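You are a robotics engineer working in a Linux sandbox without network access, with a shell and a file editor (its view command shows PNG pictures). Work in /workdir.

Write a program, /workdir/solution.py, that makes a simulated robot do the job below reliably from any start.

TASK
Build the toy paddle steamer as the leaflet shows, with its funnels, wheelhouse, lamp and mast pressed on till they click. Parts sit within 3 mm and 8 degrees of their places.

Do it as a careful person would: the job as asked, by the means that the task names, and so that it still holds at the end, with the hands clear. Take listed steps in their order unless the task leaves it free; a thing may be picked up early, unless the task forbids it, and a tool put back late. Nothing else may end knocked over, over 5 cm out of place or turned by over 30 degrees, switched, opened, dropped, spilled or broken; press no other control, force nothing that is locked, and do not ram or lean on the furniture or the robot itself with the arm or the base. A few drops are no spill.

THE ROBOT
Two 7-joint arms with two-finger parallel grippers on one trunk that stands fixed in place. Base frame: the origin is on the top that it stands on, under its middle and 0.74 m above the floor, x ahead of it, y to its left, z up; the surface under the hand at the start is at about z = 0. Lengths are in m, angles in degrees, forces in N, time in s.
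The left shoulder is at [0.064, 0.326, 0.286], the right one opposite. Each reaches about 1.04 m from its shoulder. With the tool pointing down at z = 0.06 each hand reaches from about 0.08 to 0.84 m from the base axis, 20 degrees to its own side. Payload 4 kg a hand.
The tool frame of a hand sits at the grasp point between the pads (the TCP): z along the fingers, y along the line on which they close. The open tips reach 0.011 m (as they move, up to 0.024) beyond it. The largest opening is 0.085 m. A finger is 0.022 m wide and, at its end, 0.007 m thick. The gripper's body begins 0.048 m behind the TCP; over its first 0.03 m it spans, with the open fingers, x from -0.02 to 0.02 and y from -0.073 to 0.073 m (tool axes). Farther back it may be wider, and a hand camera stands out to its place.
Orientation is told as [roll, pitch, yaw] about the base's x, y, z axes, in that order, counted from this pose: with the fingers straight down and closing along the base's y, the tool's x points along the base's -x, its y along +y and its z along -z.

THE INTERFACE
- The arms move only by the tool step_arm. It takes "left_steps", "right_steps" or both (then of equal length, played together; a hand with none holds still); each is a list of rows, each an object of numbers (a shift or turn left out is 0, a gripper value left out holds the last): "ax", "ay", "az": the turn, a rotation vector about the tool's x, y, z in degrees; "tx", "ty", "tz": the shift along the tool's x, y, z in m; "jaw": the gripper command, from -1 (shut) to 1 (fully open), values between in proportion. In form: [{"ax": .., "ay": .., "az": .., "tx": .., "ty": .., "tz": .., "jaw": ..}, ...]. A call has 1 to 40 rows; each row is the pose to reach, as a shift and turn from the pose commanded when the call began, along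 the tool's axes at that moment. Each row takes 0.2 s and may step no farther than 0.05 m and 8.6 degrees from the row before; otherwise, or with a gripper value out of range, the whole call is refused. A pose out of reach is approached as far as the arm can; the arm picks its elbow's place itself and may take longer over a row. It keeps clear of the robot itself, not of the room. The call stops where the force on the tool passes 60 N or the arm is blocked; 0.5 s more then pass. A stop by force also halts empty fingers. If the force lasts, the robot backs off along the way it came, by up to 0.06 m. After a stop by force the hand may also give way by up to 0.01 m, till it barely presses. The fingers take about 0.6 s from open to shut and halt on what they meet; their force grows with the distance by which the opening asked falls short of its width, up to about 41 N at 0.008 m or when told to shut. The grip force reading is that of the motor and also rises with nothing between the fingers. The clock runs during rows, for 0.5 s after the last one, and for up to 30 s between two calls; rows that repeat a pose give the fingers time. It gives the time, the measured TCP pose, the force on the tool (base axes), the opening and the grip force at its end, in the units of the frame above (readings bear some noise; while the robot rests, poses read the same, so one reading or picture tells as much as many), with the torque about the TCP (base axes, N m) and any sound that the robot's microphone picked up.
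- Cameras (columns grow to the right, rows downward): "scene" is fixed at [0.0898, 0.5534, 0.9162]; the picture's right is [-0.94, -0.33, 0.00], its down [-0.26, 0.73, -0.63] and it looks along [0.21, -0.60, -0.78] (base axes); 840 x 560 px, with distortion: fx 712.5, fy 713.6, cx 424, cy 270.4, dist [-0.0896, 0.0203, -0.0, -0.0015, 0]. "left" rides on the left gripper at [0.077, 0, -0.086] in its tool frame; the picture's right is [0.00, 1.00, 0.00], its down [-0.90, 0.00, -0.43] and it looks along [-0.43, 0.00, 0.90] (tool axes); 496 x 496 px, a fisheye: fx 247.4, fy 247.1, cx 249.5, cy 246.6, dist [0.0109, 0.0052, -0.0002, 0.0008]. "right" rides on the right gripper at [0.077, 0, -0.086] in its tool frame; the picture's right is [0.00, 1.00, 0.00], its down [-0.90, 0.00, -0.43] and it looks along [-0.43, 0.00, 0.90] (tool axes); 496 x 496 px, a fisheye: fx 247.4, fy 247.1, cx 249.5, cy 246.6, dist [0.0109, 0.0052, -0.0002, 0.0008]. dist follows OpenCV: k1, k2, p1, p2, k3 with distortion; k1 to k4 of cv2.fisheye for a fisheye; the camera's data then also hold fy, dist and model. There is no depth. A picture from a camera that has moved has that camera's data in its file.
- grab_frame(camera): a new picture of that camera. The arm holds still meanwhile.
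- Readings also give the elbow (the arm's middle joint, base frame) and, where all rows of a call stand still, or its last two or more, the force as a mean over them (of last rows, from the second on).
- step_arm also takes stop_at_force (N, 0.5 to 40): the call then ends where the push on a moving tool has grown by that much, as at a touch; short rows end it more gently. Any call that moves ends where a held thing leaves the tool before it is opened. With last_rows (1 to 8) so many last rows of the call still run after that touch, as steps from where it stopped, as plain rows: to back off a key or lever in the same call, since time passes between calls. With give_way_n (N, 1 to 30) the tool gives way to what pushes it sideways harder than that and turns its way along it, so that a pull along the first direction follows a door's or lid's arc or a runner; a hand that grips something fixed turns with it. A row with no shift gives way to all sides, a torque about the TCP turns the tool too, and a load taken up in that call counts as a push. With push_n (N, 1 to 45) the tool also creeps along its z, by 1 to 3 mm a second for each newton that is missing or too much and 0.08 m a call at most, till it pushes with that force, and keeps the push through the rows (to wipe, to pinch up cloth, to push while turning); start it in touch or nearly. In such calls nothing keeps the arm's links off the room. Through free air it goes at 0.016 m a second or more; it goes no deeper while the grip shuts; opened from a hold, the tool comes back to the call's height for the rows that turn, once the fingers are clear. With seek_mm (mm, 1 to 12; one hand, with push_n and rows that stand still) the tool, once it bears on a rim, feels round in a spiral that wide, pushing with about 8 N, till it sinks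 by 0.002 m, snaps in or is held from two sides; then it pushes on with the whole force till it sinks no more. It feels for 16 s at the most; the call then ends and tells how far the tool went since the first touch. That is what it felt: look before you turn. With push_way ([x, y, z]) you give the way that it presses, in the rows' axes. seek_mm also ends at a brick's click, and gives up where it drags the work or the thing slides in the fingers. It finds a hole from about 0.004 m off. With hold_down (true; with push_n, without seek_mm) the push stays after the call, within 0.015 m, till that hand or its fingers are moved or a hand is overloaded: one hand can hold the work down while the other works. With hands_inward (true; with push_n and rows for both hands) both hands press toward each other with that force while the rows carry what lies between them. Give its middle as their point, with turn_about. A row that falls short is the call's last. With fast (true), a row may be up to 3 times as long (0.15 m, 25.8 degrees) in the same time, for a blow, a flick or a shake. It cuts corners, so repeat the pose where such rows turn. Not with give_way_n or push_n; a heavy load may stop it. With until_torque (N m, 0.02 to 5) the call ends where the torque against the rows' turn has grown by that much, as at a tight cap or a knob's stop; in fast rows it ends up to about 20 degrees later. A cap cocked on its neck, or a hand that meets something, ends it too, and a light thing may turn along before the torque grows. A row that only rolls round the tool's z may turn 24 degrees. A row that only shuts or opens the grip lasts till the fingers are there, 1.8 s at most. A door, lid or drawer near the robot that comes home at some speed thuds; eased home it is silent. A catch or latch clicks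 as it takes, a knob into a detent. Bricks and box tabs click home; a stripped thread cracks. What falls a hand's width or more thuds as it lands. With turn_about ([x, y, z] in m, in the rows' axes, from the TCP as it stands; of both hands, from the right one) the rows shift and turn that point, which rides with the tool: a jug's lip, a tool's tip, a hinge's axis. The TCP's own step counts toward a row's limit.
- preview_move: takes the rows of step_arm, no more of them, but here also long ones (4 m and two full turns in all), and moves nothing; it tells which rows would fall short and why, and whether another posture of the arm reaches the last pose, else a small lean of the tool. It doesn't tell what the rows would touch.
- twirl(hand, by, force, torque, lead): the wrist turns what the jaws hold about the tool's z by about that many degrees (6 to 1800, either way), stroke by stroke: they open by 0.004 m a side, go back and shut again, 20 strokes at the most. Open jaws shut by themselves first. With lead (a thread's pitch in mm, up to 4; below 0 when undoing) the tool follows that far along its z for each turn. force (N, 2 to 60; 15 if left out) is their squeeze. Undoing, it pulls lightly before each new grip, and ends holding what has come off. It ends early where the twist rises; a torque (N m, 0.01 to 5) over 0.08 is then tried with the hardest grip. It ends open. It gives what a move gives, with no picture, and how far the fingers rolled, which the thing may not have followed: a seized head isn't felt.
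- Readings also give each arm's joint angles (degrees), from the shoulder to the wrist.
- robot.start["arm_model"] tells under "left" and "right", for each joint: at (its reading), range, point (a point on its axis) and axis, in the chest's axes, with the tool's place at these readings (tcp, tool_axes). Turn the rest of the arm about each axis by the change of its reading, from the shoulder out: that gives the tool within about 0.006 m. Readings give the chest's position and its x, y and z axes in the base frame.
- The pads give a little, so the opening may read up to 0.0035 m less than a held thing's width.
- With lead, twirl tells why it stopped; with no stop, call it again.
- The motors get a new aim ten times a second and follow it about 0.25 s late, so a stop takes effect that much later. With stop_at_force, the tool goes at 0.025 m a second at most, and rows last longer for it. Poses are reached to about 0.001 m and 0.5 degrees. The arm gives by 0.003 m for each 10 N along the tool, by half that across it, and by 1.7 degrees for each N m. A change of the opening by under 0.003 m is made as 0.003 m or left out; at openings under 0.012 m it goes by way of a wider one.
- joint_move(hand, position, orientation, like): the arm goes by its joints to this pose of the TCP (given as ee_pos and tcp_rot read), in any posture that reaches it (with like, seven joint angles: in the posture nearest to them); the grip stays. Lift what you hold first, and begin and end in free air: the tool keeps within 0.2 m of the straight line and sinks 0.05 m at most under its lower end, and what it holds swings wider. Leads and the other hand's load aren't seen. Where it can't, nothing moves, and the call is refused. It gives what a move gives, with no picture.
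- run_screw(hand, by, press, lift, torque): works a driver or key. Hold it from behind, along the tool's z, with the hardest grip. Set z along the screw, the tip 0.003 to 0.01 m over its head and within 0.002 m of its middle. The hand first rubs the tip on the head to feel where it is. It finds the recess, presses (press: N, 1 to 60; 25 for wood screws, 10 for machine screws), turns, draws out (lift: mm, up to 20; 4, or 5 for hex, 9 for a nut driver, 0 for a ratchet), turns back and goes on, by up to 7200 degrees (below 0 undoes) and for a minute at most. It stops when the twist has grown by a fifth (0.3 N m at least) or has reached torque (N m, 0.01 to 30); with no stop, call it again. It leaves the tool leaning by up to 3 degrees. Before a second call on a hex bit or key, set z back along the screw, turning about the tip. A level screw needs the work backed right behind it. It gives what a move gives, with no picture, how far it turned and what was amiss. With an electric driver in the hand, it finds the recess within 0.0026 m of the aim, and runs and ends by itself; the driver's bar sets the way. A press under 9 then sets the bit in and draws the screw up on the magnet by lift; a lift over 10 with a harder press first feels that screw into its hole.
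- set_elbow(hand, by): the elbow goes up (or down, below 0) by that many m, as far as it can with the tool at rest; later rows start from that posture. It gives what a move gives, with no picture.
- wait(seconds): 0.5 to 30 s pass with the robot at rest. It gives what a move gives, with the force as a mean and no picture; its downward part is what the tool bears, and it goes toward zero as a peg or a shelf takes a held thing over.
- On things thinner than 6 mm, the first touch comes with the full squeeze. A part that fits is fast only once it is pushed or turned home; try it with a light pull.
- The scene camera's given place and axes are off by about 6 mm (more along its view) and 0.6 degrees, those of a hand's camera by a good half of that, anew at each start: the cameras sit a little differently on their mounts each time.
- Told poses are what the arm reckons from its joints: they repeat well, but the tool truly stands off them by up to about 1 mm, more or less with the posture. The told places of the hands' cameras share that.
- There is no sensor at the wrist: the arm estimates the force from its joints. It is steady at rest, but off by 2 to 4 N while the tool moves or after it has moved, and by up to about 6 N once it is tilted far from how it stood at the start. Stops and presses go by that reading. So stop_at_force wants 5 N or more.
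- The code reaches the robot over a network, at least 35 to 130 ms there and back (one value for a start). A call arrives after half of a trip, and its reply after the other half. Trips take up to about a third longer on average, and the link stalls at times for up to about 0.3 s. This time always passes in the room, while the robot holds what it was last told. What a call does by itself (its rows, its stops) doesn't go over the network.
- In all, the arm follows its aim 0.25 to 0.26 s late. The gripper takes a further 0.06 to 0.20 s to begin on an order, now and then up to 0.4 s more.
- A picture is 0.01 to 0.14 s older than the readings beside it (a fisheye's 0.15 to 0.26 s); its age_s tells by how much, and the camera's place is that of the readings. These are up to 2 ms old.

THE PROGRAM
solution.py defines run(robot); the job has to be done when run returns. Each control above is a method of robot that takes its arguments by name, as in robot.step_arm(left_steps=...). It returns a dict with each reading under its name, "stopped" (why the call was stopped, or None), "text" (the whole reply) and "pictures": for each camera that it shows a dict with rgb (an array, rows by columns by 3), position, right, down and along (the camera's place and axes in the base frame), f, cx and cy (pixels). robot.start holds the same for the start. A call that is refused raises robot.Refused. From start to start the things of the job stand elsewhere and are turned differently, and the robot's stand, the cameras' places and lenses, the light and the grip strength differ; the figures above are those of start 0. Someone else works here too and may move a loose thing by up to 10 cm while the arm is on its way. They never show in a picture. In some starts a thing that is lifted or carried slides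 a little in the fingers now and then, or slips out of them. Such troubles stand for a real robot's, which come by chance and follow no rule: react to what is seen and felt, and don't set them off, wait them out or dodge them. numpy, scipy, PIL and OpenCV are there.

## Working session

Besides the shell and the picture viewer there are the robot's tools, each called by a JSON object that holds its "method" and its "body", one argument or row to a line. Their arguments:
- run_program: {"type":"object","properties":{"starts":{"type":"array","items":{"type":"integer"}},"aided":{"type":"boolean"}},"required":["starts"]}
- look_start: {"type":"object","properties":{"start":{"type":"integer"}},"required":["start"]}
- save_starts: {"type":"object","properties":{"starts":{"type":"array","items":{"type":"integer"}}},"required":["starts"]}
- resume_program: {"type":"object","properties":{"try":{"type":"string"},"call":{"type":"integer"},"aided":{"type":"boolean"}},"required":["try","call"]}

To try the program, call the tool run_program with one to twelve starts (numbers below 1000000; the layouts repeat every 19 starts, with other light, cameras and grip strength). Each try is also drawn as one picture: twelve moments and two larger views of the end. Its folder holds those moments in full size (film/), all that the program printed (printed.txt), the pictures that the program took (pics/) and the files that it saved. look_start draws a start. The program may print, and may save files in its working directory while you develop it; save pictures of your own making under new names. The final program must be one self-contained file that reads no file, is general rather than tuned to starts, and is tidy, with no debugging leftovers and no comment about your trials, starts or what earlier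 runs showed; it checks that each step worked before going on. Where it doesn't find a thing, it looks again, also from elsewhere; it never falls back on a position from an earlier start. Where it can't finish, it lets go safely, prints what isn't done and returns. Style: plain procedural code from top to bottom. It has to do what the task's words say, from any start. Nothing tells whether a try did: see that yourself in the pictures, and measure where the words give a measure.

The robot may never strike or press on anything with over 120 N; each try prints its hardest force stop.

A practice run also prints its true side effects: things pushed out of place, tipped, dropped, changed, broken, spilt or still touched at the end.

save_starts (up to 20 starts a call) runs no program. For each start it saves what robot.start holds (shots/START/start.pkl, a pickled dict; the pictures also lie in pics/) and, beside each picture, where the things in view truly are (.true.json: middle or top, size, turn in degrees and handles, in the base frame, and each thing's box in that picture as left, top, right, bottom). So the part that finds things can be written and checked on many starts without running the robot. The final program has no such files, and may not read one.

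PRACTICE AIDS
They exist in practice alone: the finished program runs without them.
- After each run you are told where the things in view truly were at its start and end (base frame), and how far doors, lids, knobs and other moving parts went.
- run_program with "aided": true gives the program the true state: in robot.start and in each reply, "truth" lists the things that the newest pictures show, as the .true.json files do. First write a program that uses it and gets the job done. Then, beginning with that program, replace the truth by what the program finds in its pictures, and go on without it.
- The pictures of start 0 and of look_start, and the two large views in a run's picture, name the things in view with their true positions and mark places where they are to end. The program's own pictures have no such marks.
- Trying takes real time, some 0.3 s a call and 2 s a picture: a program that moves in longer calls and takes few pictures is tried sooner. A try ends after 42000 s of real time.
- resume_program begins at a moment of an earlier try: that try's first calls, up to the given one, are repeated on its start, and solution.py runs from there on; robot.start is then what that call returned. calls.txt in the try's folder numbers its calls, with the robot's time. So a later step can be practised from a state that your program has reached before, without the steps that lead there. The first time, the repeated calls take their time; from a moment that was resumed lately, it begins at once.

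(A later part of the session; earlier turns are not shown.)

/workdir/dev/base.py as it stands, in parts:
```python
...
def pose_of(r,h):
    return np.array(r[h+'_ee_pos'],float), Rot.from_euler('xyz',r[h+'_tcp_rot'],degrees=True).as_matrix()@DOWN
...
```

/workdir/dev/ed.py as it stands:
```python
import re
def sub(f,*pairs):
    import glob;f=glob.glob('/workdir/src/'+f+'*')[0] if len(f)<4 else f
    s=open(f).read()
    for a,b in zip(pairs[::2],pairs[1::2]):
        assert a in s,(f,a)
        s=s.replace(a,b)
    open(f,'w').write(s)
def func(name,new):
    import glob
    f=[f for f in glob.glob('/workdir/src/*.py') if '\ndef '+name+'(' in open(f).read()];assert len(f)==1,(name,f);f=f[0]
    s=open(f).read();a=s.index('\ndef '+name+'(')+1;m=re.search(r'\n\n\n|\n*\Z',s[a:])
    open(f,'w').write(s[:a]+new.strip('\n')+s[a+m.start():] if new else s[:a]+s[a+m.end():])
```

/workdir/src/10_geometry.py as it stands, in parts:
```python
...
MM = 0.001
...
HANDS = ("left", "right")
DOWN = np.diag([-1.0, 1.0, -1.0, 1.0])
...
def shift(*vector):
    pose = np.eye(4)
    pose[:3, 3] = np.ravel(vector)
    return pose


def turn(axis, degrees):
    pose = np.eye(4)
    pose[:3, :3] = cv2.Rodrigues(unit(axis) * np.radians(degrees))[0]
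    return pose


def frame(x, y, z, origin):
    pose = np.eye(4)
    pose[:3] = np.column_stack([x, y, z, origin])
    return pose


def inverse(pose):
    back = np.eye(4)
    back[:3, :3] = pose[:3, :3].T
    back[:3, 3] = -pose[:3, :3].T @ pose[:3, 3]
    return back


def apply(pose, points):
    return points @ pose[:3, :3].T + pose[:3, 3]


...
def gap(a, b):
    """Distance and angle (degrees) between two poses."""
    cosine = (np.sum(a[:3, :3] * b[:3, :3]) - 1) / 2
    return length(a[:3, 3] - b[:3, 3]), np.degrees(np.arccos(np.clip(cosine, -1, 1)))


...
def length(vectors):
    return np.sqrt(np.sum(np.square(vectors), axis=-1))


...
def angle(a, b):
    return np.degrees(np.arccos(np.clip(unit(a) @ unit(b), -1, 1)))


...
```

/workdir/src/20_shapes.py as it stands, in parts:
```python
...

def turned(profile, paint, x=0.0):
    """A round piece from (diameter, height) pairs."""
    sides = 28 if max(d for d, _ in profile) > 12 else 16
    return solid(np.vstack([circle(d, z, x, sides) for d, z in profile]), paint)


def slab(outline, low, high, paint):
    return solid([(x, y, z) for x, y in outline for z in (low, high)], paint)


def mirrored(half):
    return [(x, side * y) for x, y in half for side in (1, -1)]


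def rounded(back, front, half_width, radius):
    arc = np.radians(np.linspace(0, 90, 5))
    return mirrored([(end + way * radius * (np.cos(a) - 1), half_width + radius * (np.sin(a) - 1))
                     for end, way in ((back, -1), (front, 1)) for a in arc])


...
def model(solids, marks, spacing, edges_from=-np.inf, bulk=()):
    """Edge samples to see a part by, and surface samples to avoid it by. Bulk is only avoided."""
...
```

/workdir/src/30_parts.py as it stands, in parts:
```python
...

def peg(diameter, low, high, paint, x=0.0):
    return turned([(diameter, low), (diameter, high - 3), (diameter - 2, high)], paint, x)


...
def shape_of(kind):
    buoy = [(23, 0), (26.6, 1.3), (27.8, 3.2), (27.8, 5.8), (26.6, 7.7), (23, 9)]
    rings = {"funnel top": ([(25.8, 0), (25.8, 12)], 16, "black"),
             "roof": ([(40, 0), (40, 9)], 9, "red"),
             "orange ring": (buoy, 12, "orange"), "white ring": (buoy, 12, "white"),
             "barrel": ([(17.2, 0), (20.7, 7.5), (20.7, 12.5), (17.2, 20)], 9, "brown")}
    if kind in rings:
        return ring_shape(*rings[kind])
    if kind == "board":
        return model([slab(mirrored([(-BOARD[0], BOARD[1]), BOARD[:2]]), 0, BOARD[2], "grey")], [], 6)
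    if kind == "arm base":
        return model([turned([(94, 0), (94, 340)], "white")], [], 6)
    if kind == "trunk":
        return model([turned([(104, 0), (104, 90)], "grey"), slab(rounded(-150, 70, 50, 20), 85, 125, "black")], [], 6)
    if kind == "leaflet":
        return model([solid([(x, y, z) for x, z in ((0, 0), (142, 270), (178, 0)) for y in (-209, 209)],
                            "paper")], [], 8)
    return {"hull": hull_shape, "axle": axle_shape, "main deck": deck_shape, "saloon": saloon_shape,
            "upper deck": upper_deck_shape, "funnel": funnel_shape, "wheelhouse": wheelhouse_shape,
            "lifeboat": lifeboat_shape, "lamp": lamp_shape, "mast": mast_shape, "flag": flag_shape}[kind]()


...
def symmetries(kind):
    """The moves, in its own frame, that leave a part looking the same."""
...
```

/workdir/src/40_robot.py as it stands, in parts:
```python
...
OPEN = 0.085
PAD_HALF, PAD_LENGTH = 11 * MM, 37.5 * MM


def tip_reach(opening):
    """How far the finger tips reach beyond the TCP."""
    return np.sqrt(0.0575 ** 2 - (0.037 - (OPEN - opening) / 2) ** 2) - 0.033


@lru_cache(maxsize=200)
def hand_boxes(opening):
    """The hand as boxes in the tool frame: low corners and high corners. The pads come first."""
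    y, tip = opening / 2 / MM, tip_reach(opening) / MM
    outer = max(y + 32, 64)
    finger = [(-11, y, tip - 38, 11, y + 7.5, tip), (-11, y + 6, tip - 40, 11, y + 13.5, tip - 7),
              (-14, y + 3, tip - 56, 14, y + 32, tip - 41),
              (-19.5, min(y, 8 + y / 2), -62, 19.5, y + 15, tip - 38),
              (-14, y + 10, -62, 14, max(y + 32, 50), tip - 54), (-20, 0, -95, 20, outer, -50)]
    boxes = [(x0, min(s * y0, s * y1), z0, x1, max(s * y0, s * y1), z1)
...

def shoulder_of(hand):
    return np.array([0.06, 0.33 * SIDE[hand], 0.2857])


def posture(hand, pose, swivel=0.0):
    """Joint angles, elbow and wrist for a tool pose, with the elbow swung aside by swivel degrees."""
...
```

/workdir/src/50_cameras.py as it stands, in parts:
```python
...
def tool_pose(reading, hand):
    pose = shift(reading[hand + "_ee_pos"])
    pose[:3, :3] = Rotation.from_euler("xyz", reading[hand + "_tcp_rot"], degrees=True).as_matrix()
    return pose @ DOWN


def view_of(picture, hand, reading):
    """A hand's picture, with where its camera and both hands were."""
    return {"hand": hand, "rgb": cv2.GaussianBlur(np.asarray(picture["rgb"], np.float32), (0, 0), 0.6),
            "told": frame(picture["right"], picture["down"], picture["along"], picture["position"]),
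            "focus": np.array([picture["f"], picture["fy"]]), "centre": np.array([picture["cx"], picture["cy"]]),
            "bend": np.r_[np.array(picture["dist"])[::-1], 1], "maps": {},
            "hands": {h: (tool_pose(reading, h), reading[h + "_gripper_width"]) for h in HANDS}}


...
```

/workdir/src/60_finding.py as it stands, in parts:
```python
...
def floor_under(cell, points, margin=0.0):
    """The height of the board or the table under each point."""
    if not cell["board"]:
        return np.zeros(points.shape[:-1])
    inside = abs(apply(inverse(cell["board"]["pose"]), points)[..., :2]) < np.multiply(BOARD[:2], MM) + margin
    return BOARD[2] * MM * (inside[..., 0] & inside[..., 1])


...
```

View /workdir/runs/006_start0/film.png

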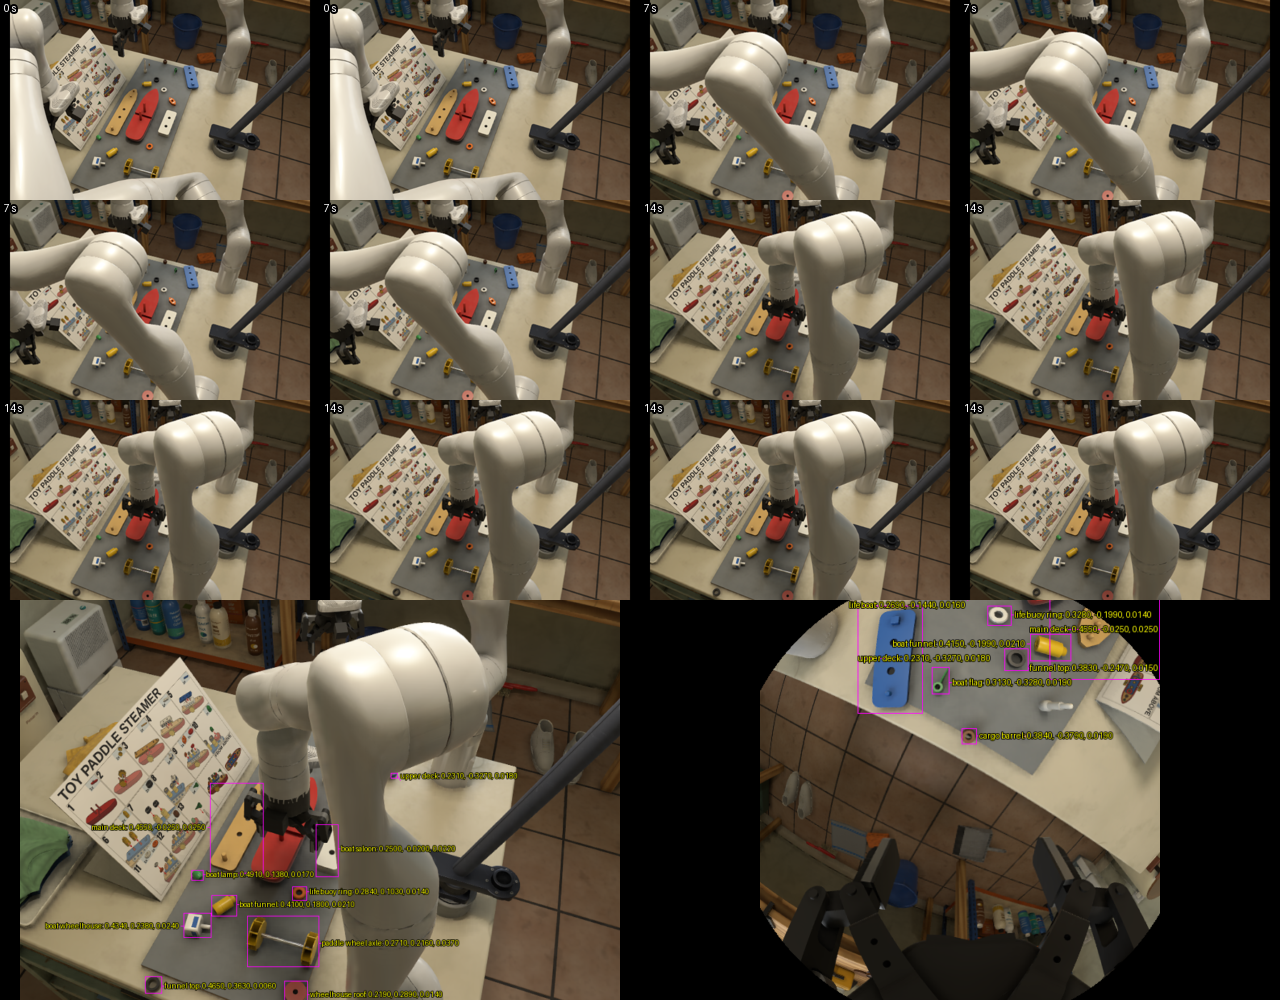

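```bash
cd /workdir; cat > src/70_planning.py <<'E'
# ---------------------------------------------------------------- room to move

MAP_CORNER, MAP_STEP, MAP_SIZE = np.array([-0.2, -0.7]), 4 * MM, (280, 350)


def cloud_of(things):
    clouds = [np.zeros((0, 3))]
    for thing in things:
        shape = shape_of(thing["kind"])
        clouds.append(apply(thing["pose"], shape["cloud"]))
        if "halo" in thing:
            clouds.append(apply(thing["pose"], shape["skin"] + 2 * thing["halo"] * shape["normals"]))
    return np.vstack(clouds)


def map_cells(points):
    return tuple(((points[:, :2] - MAP_CORNER) / MAP_STEP).astype(int).clip(0, np.subtract(MAP_SIZE, 1)).T)


def height_map(things, margin):
    """How high anything rises within a margin of each spot."""
    heights, cloud = np.full(MAP_SIZE, BOARD[2] * MM, np.float32), cloud_of(things)
    np.maximum.at(heights, map_cells(cloud), cloud[:, 2])
    return cv2.dilate(heights, cv2.getStructuringElement(cv2.MORPH_ELLIPSE, (2 * round(margin / MAP_STEP) + 1,) * 2))


def clearance(pose, opening, offsets, cloud, enough=12 * MM):
    """The gap between a hand and a cloud of points, for each offset of the hand along its own axes."""
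    points, gaps = apply(inverse(pose), cloud), np.full(len(offsets), enough)
    lows, highs = hand_boxes(opening)
    below, above = offsets.min(0) - enough, offsets.max(0) + enough
    points = points[((points > lows.min(0) + below) & (points < highs.max(0) + above)).all(1)]
    for low, high in zip(lows, highs):
        near = points[((points > low + below) & (points < high + above)).all(1)]
        if len(near):
            near = near[::1 + len(near) // 600] - offsets[:, None]
            gaps = np.minimum(gaps, length(np.maximum(low - near, near - high).clip(0)).min(1))
    return gaps


def arm_points(hand, pose, elbow=None):
    """Points along the middle of an arm, from its finger tips to its shoulder, and its camera."""
    _, usual_elbow, wrist = posture(hand, pose)
    joints = [pose[:3, 3], wrist, usual_elbow if elbow is None else elbow, shoulder_of(hand)]
    return np.vstack([np.linspace(a, b, 10) for a, b in zip(joints, joints[1:])] + [apply(pose, 0.06 * X - 0.1 * Z)])


def apart(points, others):
    return length(points[:, None] - others).min()


def strain(hand, pose):
    """How awkward a tool pose is for an arm. It is infinite where the arm cannot take the pose."""
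    tilt = angle(pose[:3, 2], -Z)
    if tilt > 84:
        return np.inf
    joints, elbow, wrist = posture(hand, pose)
    off_pole = length(np.linspace(shoulder_of(hand), wrist, 20)[:, :2]).min()
    spare = np.array([150 - abs(joints[0]), 143 - joints[3], joints[3] - 22, 115 - abs(joints[4]),
                      joints[5] - 14, 114 - joints[5], 160 - abs(joints[6]), 150 * (off_pole - 0.055)])
    if spare.min() < 0:
        return np.inf
    return (np.sum((1 - spare / 15).clip(0) ** 2) + 0.5 * (tilt / 45) ** 2 + 0.2 * (joints[6] / 160) ** 2
            + length(pose[:2, 3] - shoulder_of(hand)[:2]) ** 2)


# ---------------------------------------------------------------- choosing grasps

def holds(kind):
    """Where two pads can hold a part: middle, yaw of the closing line, width, half length and half height."""
    round_holds = {"funnel": (18, 23.6, 18), "funnel top": (6, 25.4, 6), "roof": (4.5, 39.4, 4.5),
                   "orange ring": (4.5, 27.4, 1.5), "white ring": (4.5, 27.4, 1.5), "barrel": (10, 20.4, 2.5),
                   "lamp": (6.8, 15.8, 6.8), "mast": (41, 10, 17), "flag": (10, 13.6, 10)}
    if kind in round_holds:
        z, width, half = round_holds[kind]
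        return [((0, 0, z), yaw, width, 0, half) for yaw in ((0, 18, -18, 180, 162, 198) if kind == "flag" else (0,))]
    return [(middle, yaw + about, *sizes) for about in (0, 180) for middle, yaw, *sizes in {
        "axle": [((0, 52.5, 12), 0, 15, 11, 11)],
        "main deck": [((x, 0, DECK / 2), 0, 58, 11, DECK / 2) for x in (-55, 10, 46, 56)],
        "saloon": [((x, 0, SALOON / 2), 0, 46, 11, SALOON / 2) for x in (0, 20, 40)],
        "upper deck": [((x, 0, UPPER / 2), 0, 54, 11, UPPER / 2) for x in (-50, -25, 0, 25, 50)],
        "wheelhouse": [((0, 0, 13), 0, 34, 11, 13), ((0, 0, 13), 90, 30, 13, 13)],
        "lifeboat": [((0, 0, 6.5), 0, 49.6, 1.3, 6.5), ((0, 0, 6.5), 90, 22, 11, 6.5)]}[kind]]


@lru_cache(maxsize=None)
def grasps(kind):
    """Tool poses in a part's frame. Each has offsets across its pads, and what a poor hold costs at each."""
    shape, found = shape_of(kind), []
    for middle, yaw, width, half_length, half_height in holds(kind):
        patch = np.array([(x * half_length, 0, z * half_height)
                          for x in np.linspace(-0.8, 0.8, 5) for z in np.linspace(-0.95, 0.95, 20)])
        depths = np.arange(2 - half_height / 2, half_height + 5, max(0.5, half_height / 9))
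        offsets = np.array([(x, 0, depth) for x in np.arange(-15, 15.1, 1.5) for depth in depths])
        for tilt in np.arange(0, 1 if kind == "axle" else 360, 7.5):
            x, _, z = (apply(inverse(turn(Y, tilt) @ DOWN), patch) - offsets[:, None]).transpose(2, 0, 1)
            touch = (-z / 3).clip(0, 1) * ((11 - abs(x)) / 2).clip(0, 1) * (z > -24)
            held = 2 * half_height * touch.mean(1) + 1e-9
            costs = (6 / held + 0.03 * abs(np.sum(touch * x, 1)) / (touch.sum(1) + 1e-9)
                     + 0.1 * (-z.min(1) - 24).clip(0) + 0.005 * abs(middle[0]))
            pose = (shift(np.multiply(middle, MM)) @ turn(Z, yaw) @ turn(Y, tilt) @ DOWN
                    @ shift(0, 0, -tip_reach(width * MM)))
            sound = costs < costs.min() + 2
            found.append({"pose": pose, "width": width * MM, "offsets": offsets[sound] * MM, "costs": costs[sound]})
    least = min(grasp["costs"].min() for grasp in found)
    return [dict(grasp, costs=grasp["costs"] - least) for grasp in found]


def site_of(cell, thing, poses):
    """What surrounds a part at these poses: the level that it rests on, and all else as a cloud of points."""
    shape = shape_of(thing["kind"])
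    centre, level = apply(poses[0], shape["middle"]), apply(poses[0], shape["corners"])[:, 2].min()
    cloud = cloud_of([other for other in cell["things"] + [cell["board"]] if other is not thing])
    aside, radius = length((cloud - centre)[:, :2]), shape["radius"] + 30 * MM
    return {"poses": poses, "centre": centre, "level": level, "radius": radius,
            "cloud": cloud[(aside < 0.35) & ((aside > radius) | (cloud[:, 2] > level + MM))]}


def crowding(cell, site, pose, width, offsets, play):
    """What it costs to have the fingers here, opened by some play on each side, for each offset of the hand."""
    corners = apply(pose, hand_points(width, 1.0)[None] + offsets[:, None])
    near = length((corners - site["centre"])[..., :2]) < site["radius"]
    under = (corners[..., 2] - np.maximum(floor_under(cell, corners, 2 * MM), site["level"] * near)).min(1) / MM
    costs, free = np.full(len(offsets), np.inf), under > 0.7
    if free.any():
        around = clearance(pose, width + 2 * play, offsets[free], site["cloud"]) / MM
        costs[free] = np.where(around > 0.5, 0.6 / under[free] ** 2 + 2 / (around + 1e-9) - 1 / 6, np.inf)
    return costs


def best_ends(cell, site, grasp, ranked, plays, budget):
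    """For each offset of a grasp, the cheapest of the ranked tool poses at a site: its cost, pose and play."""
    costs, choices = np.full(len(grasp["offsets"]), np.inf), {}
    for awkward, pose in ranked:
        if awkward > budget:
            break
        for play in plays:
            here = (awkward + crowding(cell, site, pose, grasp["width"], grasp["offsets"], play)
                    + 100 * (plays[0] - play))
            choices.update({i: (pose, play) for i in np.flatnonzero(here < costs)})
            costs = np.minimum(costs, here)
    return costs, choices


def plan_move(cell, thing, goals, budget=14.0):
    """The best way to take a part and set it at one of the goal poses, or None."""
    kind = thing["kind"]
    sites = site_of(cell, thing, [thing["pose"] @ same for same in symmetries(kind)]), site_of(cell, thing, goals)
    options, best = [], None
    for hand in HANDS:
        for grasp in grasps(kind):
            picks, places = ([(strain(hand, pose @ grasp["pose"]), pose @ grasp["pose"]) for pose in site["poses"]]
                             for site in sites)
            picks = [(cost + reluctance(cell, hand, pose), pose) for cost, pose in picks if cost < budget]
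            ends = [sorted(ranked, key=lambda entry: entry[0]) for ranked in (picks, places)]
            if picks:
                options.append((grasp["costs"].min() + ends[0][0][0] + ends[1][0][0], hand, grasp, ends))
    for least, hand, grasp, ends in sorted(options, key=lambda option: option[0]):
        if least > budget:
            break
        (pick_costs, picks), (place_costs, places) = (
            best_ends(cell, site, grasp, ranked, plays, ranked[0][0] + budget - least)
            for site, ranked, plays in zip(sites, ends, ((6 * MM, RELEASE), (RELEASE,))))
        costs = grasp["costs"] + pick_costs + place_costs
        costs[clearance(grasp["pose"], grasp["width"] + 4 * MM, grasp["offsets"], shape_of(kind)["cloud"], MM) < MM] = np.inf
        i = costs.argmin()
        if costs[i] < budget:
            budget, offset = costs[i], shift(grasp["offsets"][i])
            best = {"cost": costs[i], "hand": hand, "width": grasp["width"], "play": picks[i][1],
                    "pick": picks[i][0] @ offset, "place": places[i][0] @ offset}
    return best


def reluctance(cell, hand, pose):
    """Rather stay with the way that a hand is already poised than change it, and shun what has failed."""
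    distance, turned = gap(pose_of(cell, hand), pose)
    failures = [gap(pose, failed) for which, failed in cell["failures"] if which == hand]
    return ((0.5 if distance > 0.12 else min(turned / 60, 0.5))
            + sum(2 * max(0, 1 - degrees / 50) for metres, degrees in failures if metres < 0.04))


E
cat > /tmp/e.py <<'E'
exec(open('/workdir/dev/ed.py').read())
sub('40','PAD_HALF, PAD_LENGTH = 11 * MM, 37.5 * MM\n','RELEASE = 2.5 * MM\n','def shoulder_of(hand):','''@lru_cache(maxsize=200)
def hand_points(opening, spacing):
    """Points that fill the hand's boxes, their corners included."""
    return np.vstack([np.stack(np.meshgrid(*(np.linspace(a, b, int((b - a) / spacing) + 2)
                                             for a, b in zip(low, high))), -1).reshape(-1, 3)
                      for low, high in zip(*hand_boxes(opening))])


def shoulder_of(hand):''')
sub('50','def view_of(','''def pose_of(cell, hand):
    return tool_pose(cell["reading"], hand)


def view_of(''')
sub('30','''        return model([slab(mirrored([(-BOARD[0], BOARD[1]), BOARD[:2]]), 0, BOARD[2], "grey")], [], 6)
''','''        return model([slab(mirrored([(-BOARD[0], BOARD[1]), BOARD[:2]]), 0, BOARD[2], "grey")], [], 4,
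                     bulk=[peg(8, 14, 21, "tan", 100, y) for y in (-260, -315)])
''','''def peg(diameter, low, high, paint, x=0.0):
    return turned([(diameter, low), (diameter, high - 3), (diameter - 2, high)], paint, x)''','''def peg(diameter, low, high, paint, x=0.0, y=0.0):
    return turned([(diameter, low), (diameter, high - 3), (diameter - 2, high)], paint, x, y)''','slab(rounded(-150, 70, 50, 20), 85, 125, "black")], [], 6)','slab(rounded(-150, 70, 50, 20), 85, 125, "black"),\n                      turned([(40, 125), (40, 600)], "black")], [], 6)')
sub('20','def turned(profile, paint, x=0.0):','def turned(profile, paint, x=0.0, y=0.0):','for d, z in profile]), paint)','for d, z in profile]) + y * Y, paint)')
E
sleep 200; cat /tmp/a.txt /tmp/b.txt | cut -c1-215
```

```text
START 0 [355.36 -20.43] [150. 360.] -0.0 leaf [182.25  13.71] 0.47 6.9
  hull 91/27 main 91/66 salo 96/55 uppe 114/53 axle 64/31 funn 116/62 funn 96/65 life 133/57 oran 108/0 whee 118/50 whit 100/13 roof 107/0 lamp 97/55 flag 84/60 barr 100/26 funn 96/17 funn 96/17 mast 60/56  41
START 2 [304.52 -19.78] [150. 360.] 0.0 leaf [184.08  -3.1 ] 0.22 7.5
  hull 95/25 main 76/67 salo 95/51 uppe 118/54 axle 61/35 funn 102/61 funn 94/63 life 130/54 oran 106/0 whee 114/17 whit 103/17 roof 105/0 lamp 84/65 flag 99/71 barr 103/20 funn 86/8 funn 86/8 mast 74/43  42
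START 4 [354.74 -20.67] [150. 360.] 0.0 leaf [182.49  34.58] 0.42 6.7
  hull 104/36 main 83/65 salo 81/56 uppe 123/71 axle 65/55 funn 114/63 funn 101/69 life 135/44 oran 105/46 whee 126/43 whit 100/22 roof 110/0 lamp 105/70 flag 109/68 barr 110/10 funn 101/38 funn 103/38 mast 82/72  4
START 6 [302.09 -19.35] [150. 360.] 1.2 leaf [182.98 -14.85] 0.23 7.5
  BAD hull [3. 0. 0.] 0.97
  BAD wheelhouse [ 17.7 -97.    0. ] 0.61
  BAD mast [3.4 0.  0. ] 0.59
  hull 97/24 main 95/66 salo 89/52 uppe 119/61 axle 65/30 funn 113/50 funn 93/50 life 116/47 oran 106/0 whee 61/50 whit 100/9 roof 113/0 lamp 100/63 flag 80/57 barr 93/21 funn 104/7 funn 104/7 mast 59/32  43
START 8 [305.2  -20.21] [150. 360.] -0.0 leaf [187.75  12.08] 0.6 7.1
  BAD mast [259.4  99.4   0. ] 0.53
  hull 87/34 main 78/66 salo 89/48 uppe 119/60 axle 61/55 funn 106/54 funn 98/73 life 121/49 oran 99/0 whee 110/55 whit 101/19 roof 111/0 lamp 96/74 flag 91/73 barr 110/35 funn 82/31 funn 82/31 mast 53/63  40
START 10 [305.47 -19.91] [150. 360.] -0.0 leaf [183.61  15.8 ] 0.22 6.8
  hull 98/23 main 91/66 salo 89/59 uppe 127/48 axle 64/29 funn 105/54 funn 103/55 life 127/51 oran 101/0 whee 99/44 whit 102/13 roof 94/0 lamp 104/65 flag 107/69 barr 117/27 funn 109/4 funn 114/4 mast 78/41  39
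START 12 [304.63 -19.81] [150. 360.] 0.0 leaf [184.07 -17.83] 0.26 7.5
  BAD axle [ 2.7  2.5 -2.7] 0.62
  hull 100/32 main 62/66 salo 96/52 uppe 133/64 axle 62/24 funn 107/52 funn 106/71 life 135/56 oran 108/0 whee 106/60 whit 101/17 roof 117/0 lamp 107/71 flag 106/69 barr 120/29 funn 90/8 funn 90/8 mast 77/36  42
START 14 [354.98 -19.47] [150. 360.] -0.1 leaf [184.06 -23.36] 0.33 6.8
  hull 82/23 main 91/64 salo 90/57 uppe 127/74 axle 65/26 funn 102/63 funn 97/66 life 136/52 oran 107/0 whee 113/37 whit 102/13 roof 106/0 lamp 90/73 flag 101/72 barr 110/6 funn 94/22 funn 99/22 mast 74/52  40
START 16 [304.74 -19.32] [150. 360.] 0.1 leaf [183.94 -29.09] 0.2 6.8
  hull 104/35 main 102/66 salo 101/53 uppe 124/59 axle 63/30 funn 109/41 funn 108/54 life 124/54 oran 107/0 whee 108/58 whit 101/28 roof 113/0 lamp 102/68 flag 100/66 barr 113/19 funn 89/7 funn 98/7 mast 74/51  39
START 18 [304.49 -20.02] [150. 360.] 0.0 leaf [184.29  -3.39] 0.33 7.2
  BAD axle [2.6 4.6 2.7] 0.65
  hull 102/43 main 68/66 salo 93/53 uppe 116/45 axle 65/49 funn 117/61 funn 107/61 life 136/57 oran 112/43 whee 121/54 whit 99/25 roof 112/0 lamp 102/74 flag 97/76 barr 75/15 funn 89/8 funn 89/8 mast 74/40  39
START 1 [355.38 -19.47] [150. 360.] 0.0 leaf [181.78  90.45] 0.46 6.8
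  hull 91/39 main 70/65 salo 74/56 uppe 122/62 axle 62/32 funn 125/48 funn 107/50 life 137/47 oran 104/49 whee 112/32 whit 101/23 roof 110/0 lamp 102/76 flag 96/83 barr 117/22 funn 114/21 funn 114/21 mast 82/70  40
START 3 [355.34 -20.45] [150. 360.] -0.0 leaf [184.01 -29.79] 0.43 6.8
  BAD axle [ 2.7  3.5 -2.8] 0.75
  hull 104/34 main 106/65 salo 86/55 uppe 118/64 axle 75/25 funn 107/56 funn 101/65 life 139/43 oran 110/50 whee 103/19 whit 102/23 roof 117/0 lamp 104/72 flag 102/67 barr 120/31 funn 107/24 funn 107/24 mast 79/72  
START 5 [305.38 -20.21] [150. 360.] -0.1 leaf [185.56  13.55] 0.25 6.6
  hull 92/24 main 75/65 salo 93/53 uppe 116/55 axle 64/29 funn 101/45 funn 101/57 life 134/49 oran 104/0 whee 87/25 whit 103/17 roof 103/0 lamp 90/61 flag 89/59 barr 121/28 funn 92/7 funn 92/7 mast 72/55  42
START 7 [354.9  -19.52] [150. 360.] 0.0 leaf [186.62 -19.47] 0.68 7.4
  BAD wheelhouse [ 0.6 -0.  12.7] 1.14
  hull 80/33 main 85/63 salo 96/56 uppe 126/63 axle 66/26 funn 105/56 funn 101/56 life 133/50 oran 110/0 whee 114/45 whit 99/26 roof 103/0 lamp 101/66 flag 89/69 barr 123/31 funn 95/18 funn 96/18 mast 83/71  44
START 9 [304.61 -20.2 ] [150. 360.] 0.0 leaf [183.46  13.51] 0.53 6.5
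  hull 103/47 main 69/66 salo 98/55 uppe 118/60 axle 67/29 funn 98/48 funn 98/49 life 127/42 oran 107/0 whee 128/52 whit 99/0 roof 112/28 lamp 99/66 flag 94/66 barr 116/22 funn 101/7 funn 101/7 mast 61/50  38
START 11 [304.47 -19.94] [150. 360.] 0.0 leaf [183.71 -38.25] 0.36 7.4
  BAD axle [ 3.   5.6 -0.1] 0.62
  hull 86/23 main 95/68 salo 56/52 uppe 126/72 axle 62/51 funn 101/69 funn 98/69 life 122/41 oran 112/0 whee 124/41 whit 99/15 roof 104/0 lamp 93/69 flag 99/69 barr 123/14 funn 85/18 funn 72/33 mast 82/66  40
START 13 [305.32 -19.18] [150. 360.] 0.2 leaf [184.61  -6.17] 0.32 7.2
  hull 94/31 main 96/66 salo 97/52 uppe 119/53 axle 65/34 funn 109/59 funn 101/60 life 129/44 oran 106/47 whee 120/53 whit 99/17 roof 109/0 lamp 102/69 flag 107/74 barr 118/22 funn 105/8 funn 109/8 mast 80/38  41
START 15 [304.44 -19.07] [150. 360.] 0.1 leaf [183.66 -23.9 ] 0.31 7.0
  hull 87/35 main 88/63 salo 84/53 uppe 124/61 axle 67/45 funn 107/52 funn 107/52 life 126/46 oran 100/0 whee 113/41 whit 103/17 roof 109/0 lamp 95/65 flag 97/81 barr 119/9 funn 95/7 funn 95/7 mast 76/35  38
START 17 [305.78 -20.24] [150. 360.] 0.1 leaf [184.67  -2.98] 0.29 7.3
  BAD axle [2.5 3.8 3.7] 0.67
  hull 96/20 main 70/68 salo 105/52 uppe 127/59 axle 67/37 funn 111/67 funn 107/67 life 116/42 oran 100/0 whee 117/50 whit 95/21 roof 111/0 lamp 109/73 flag 98/68 barr 106/31 funn 98/24 funn 97/24 mast 67/32  40
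```

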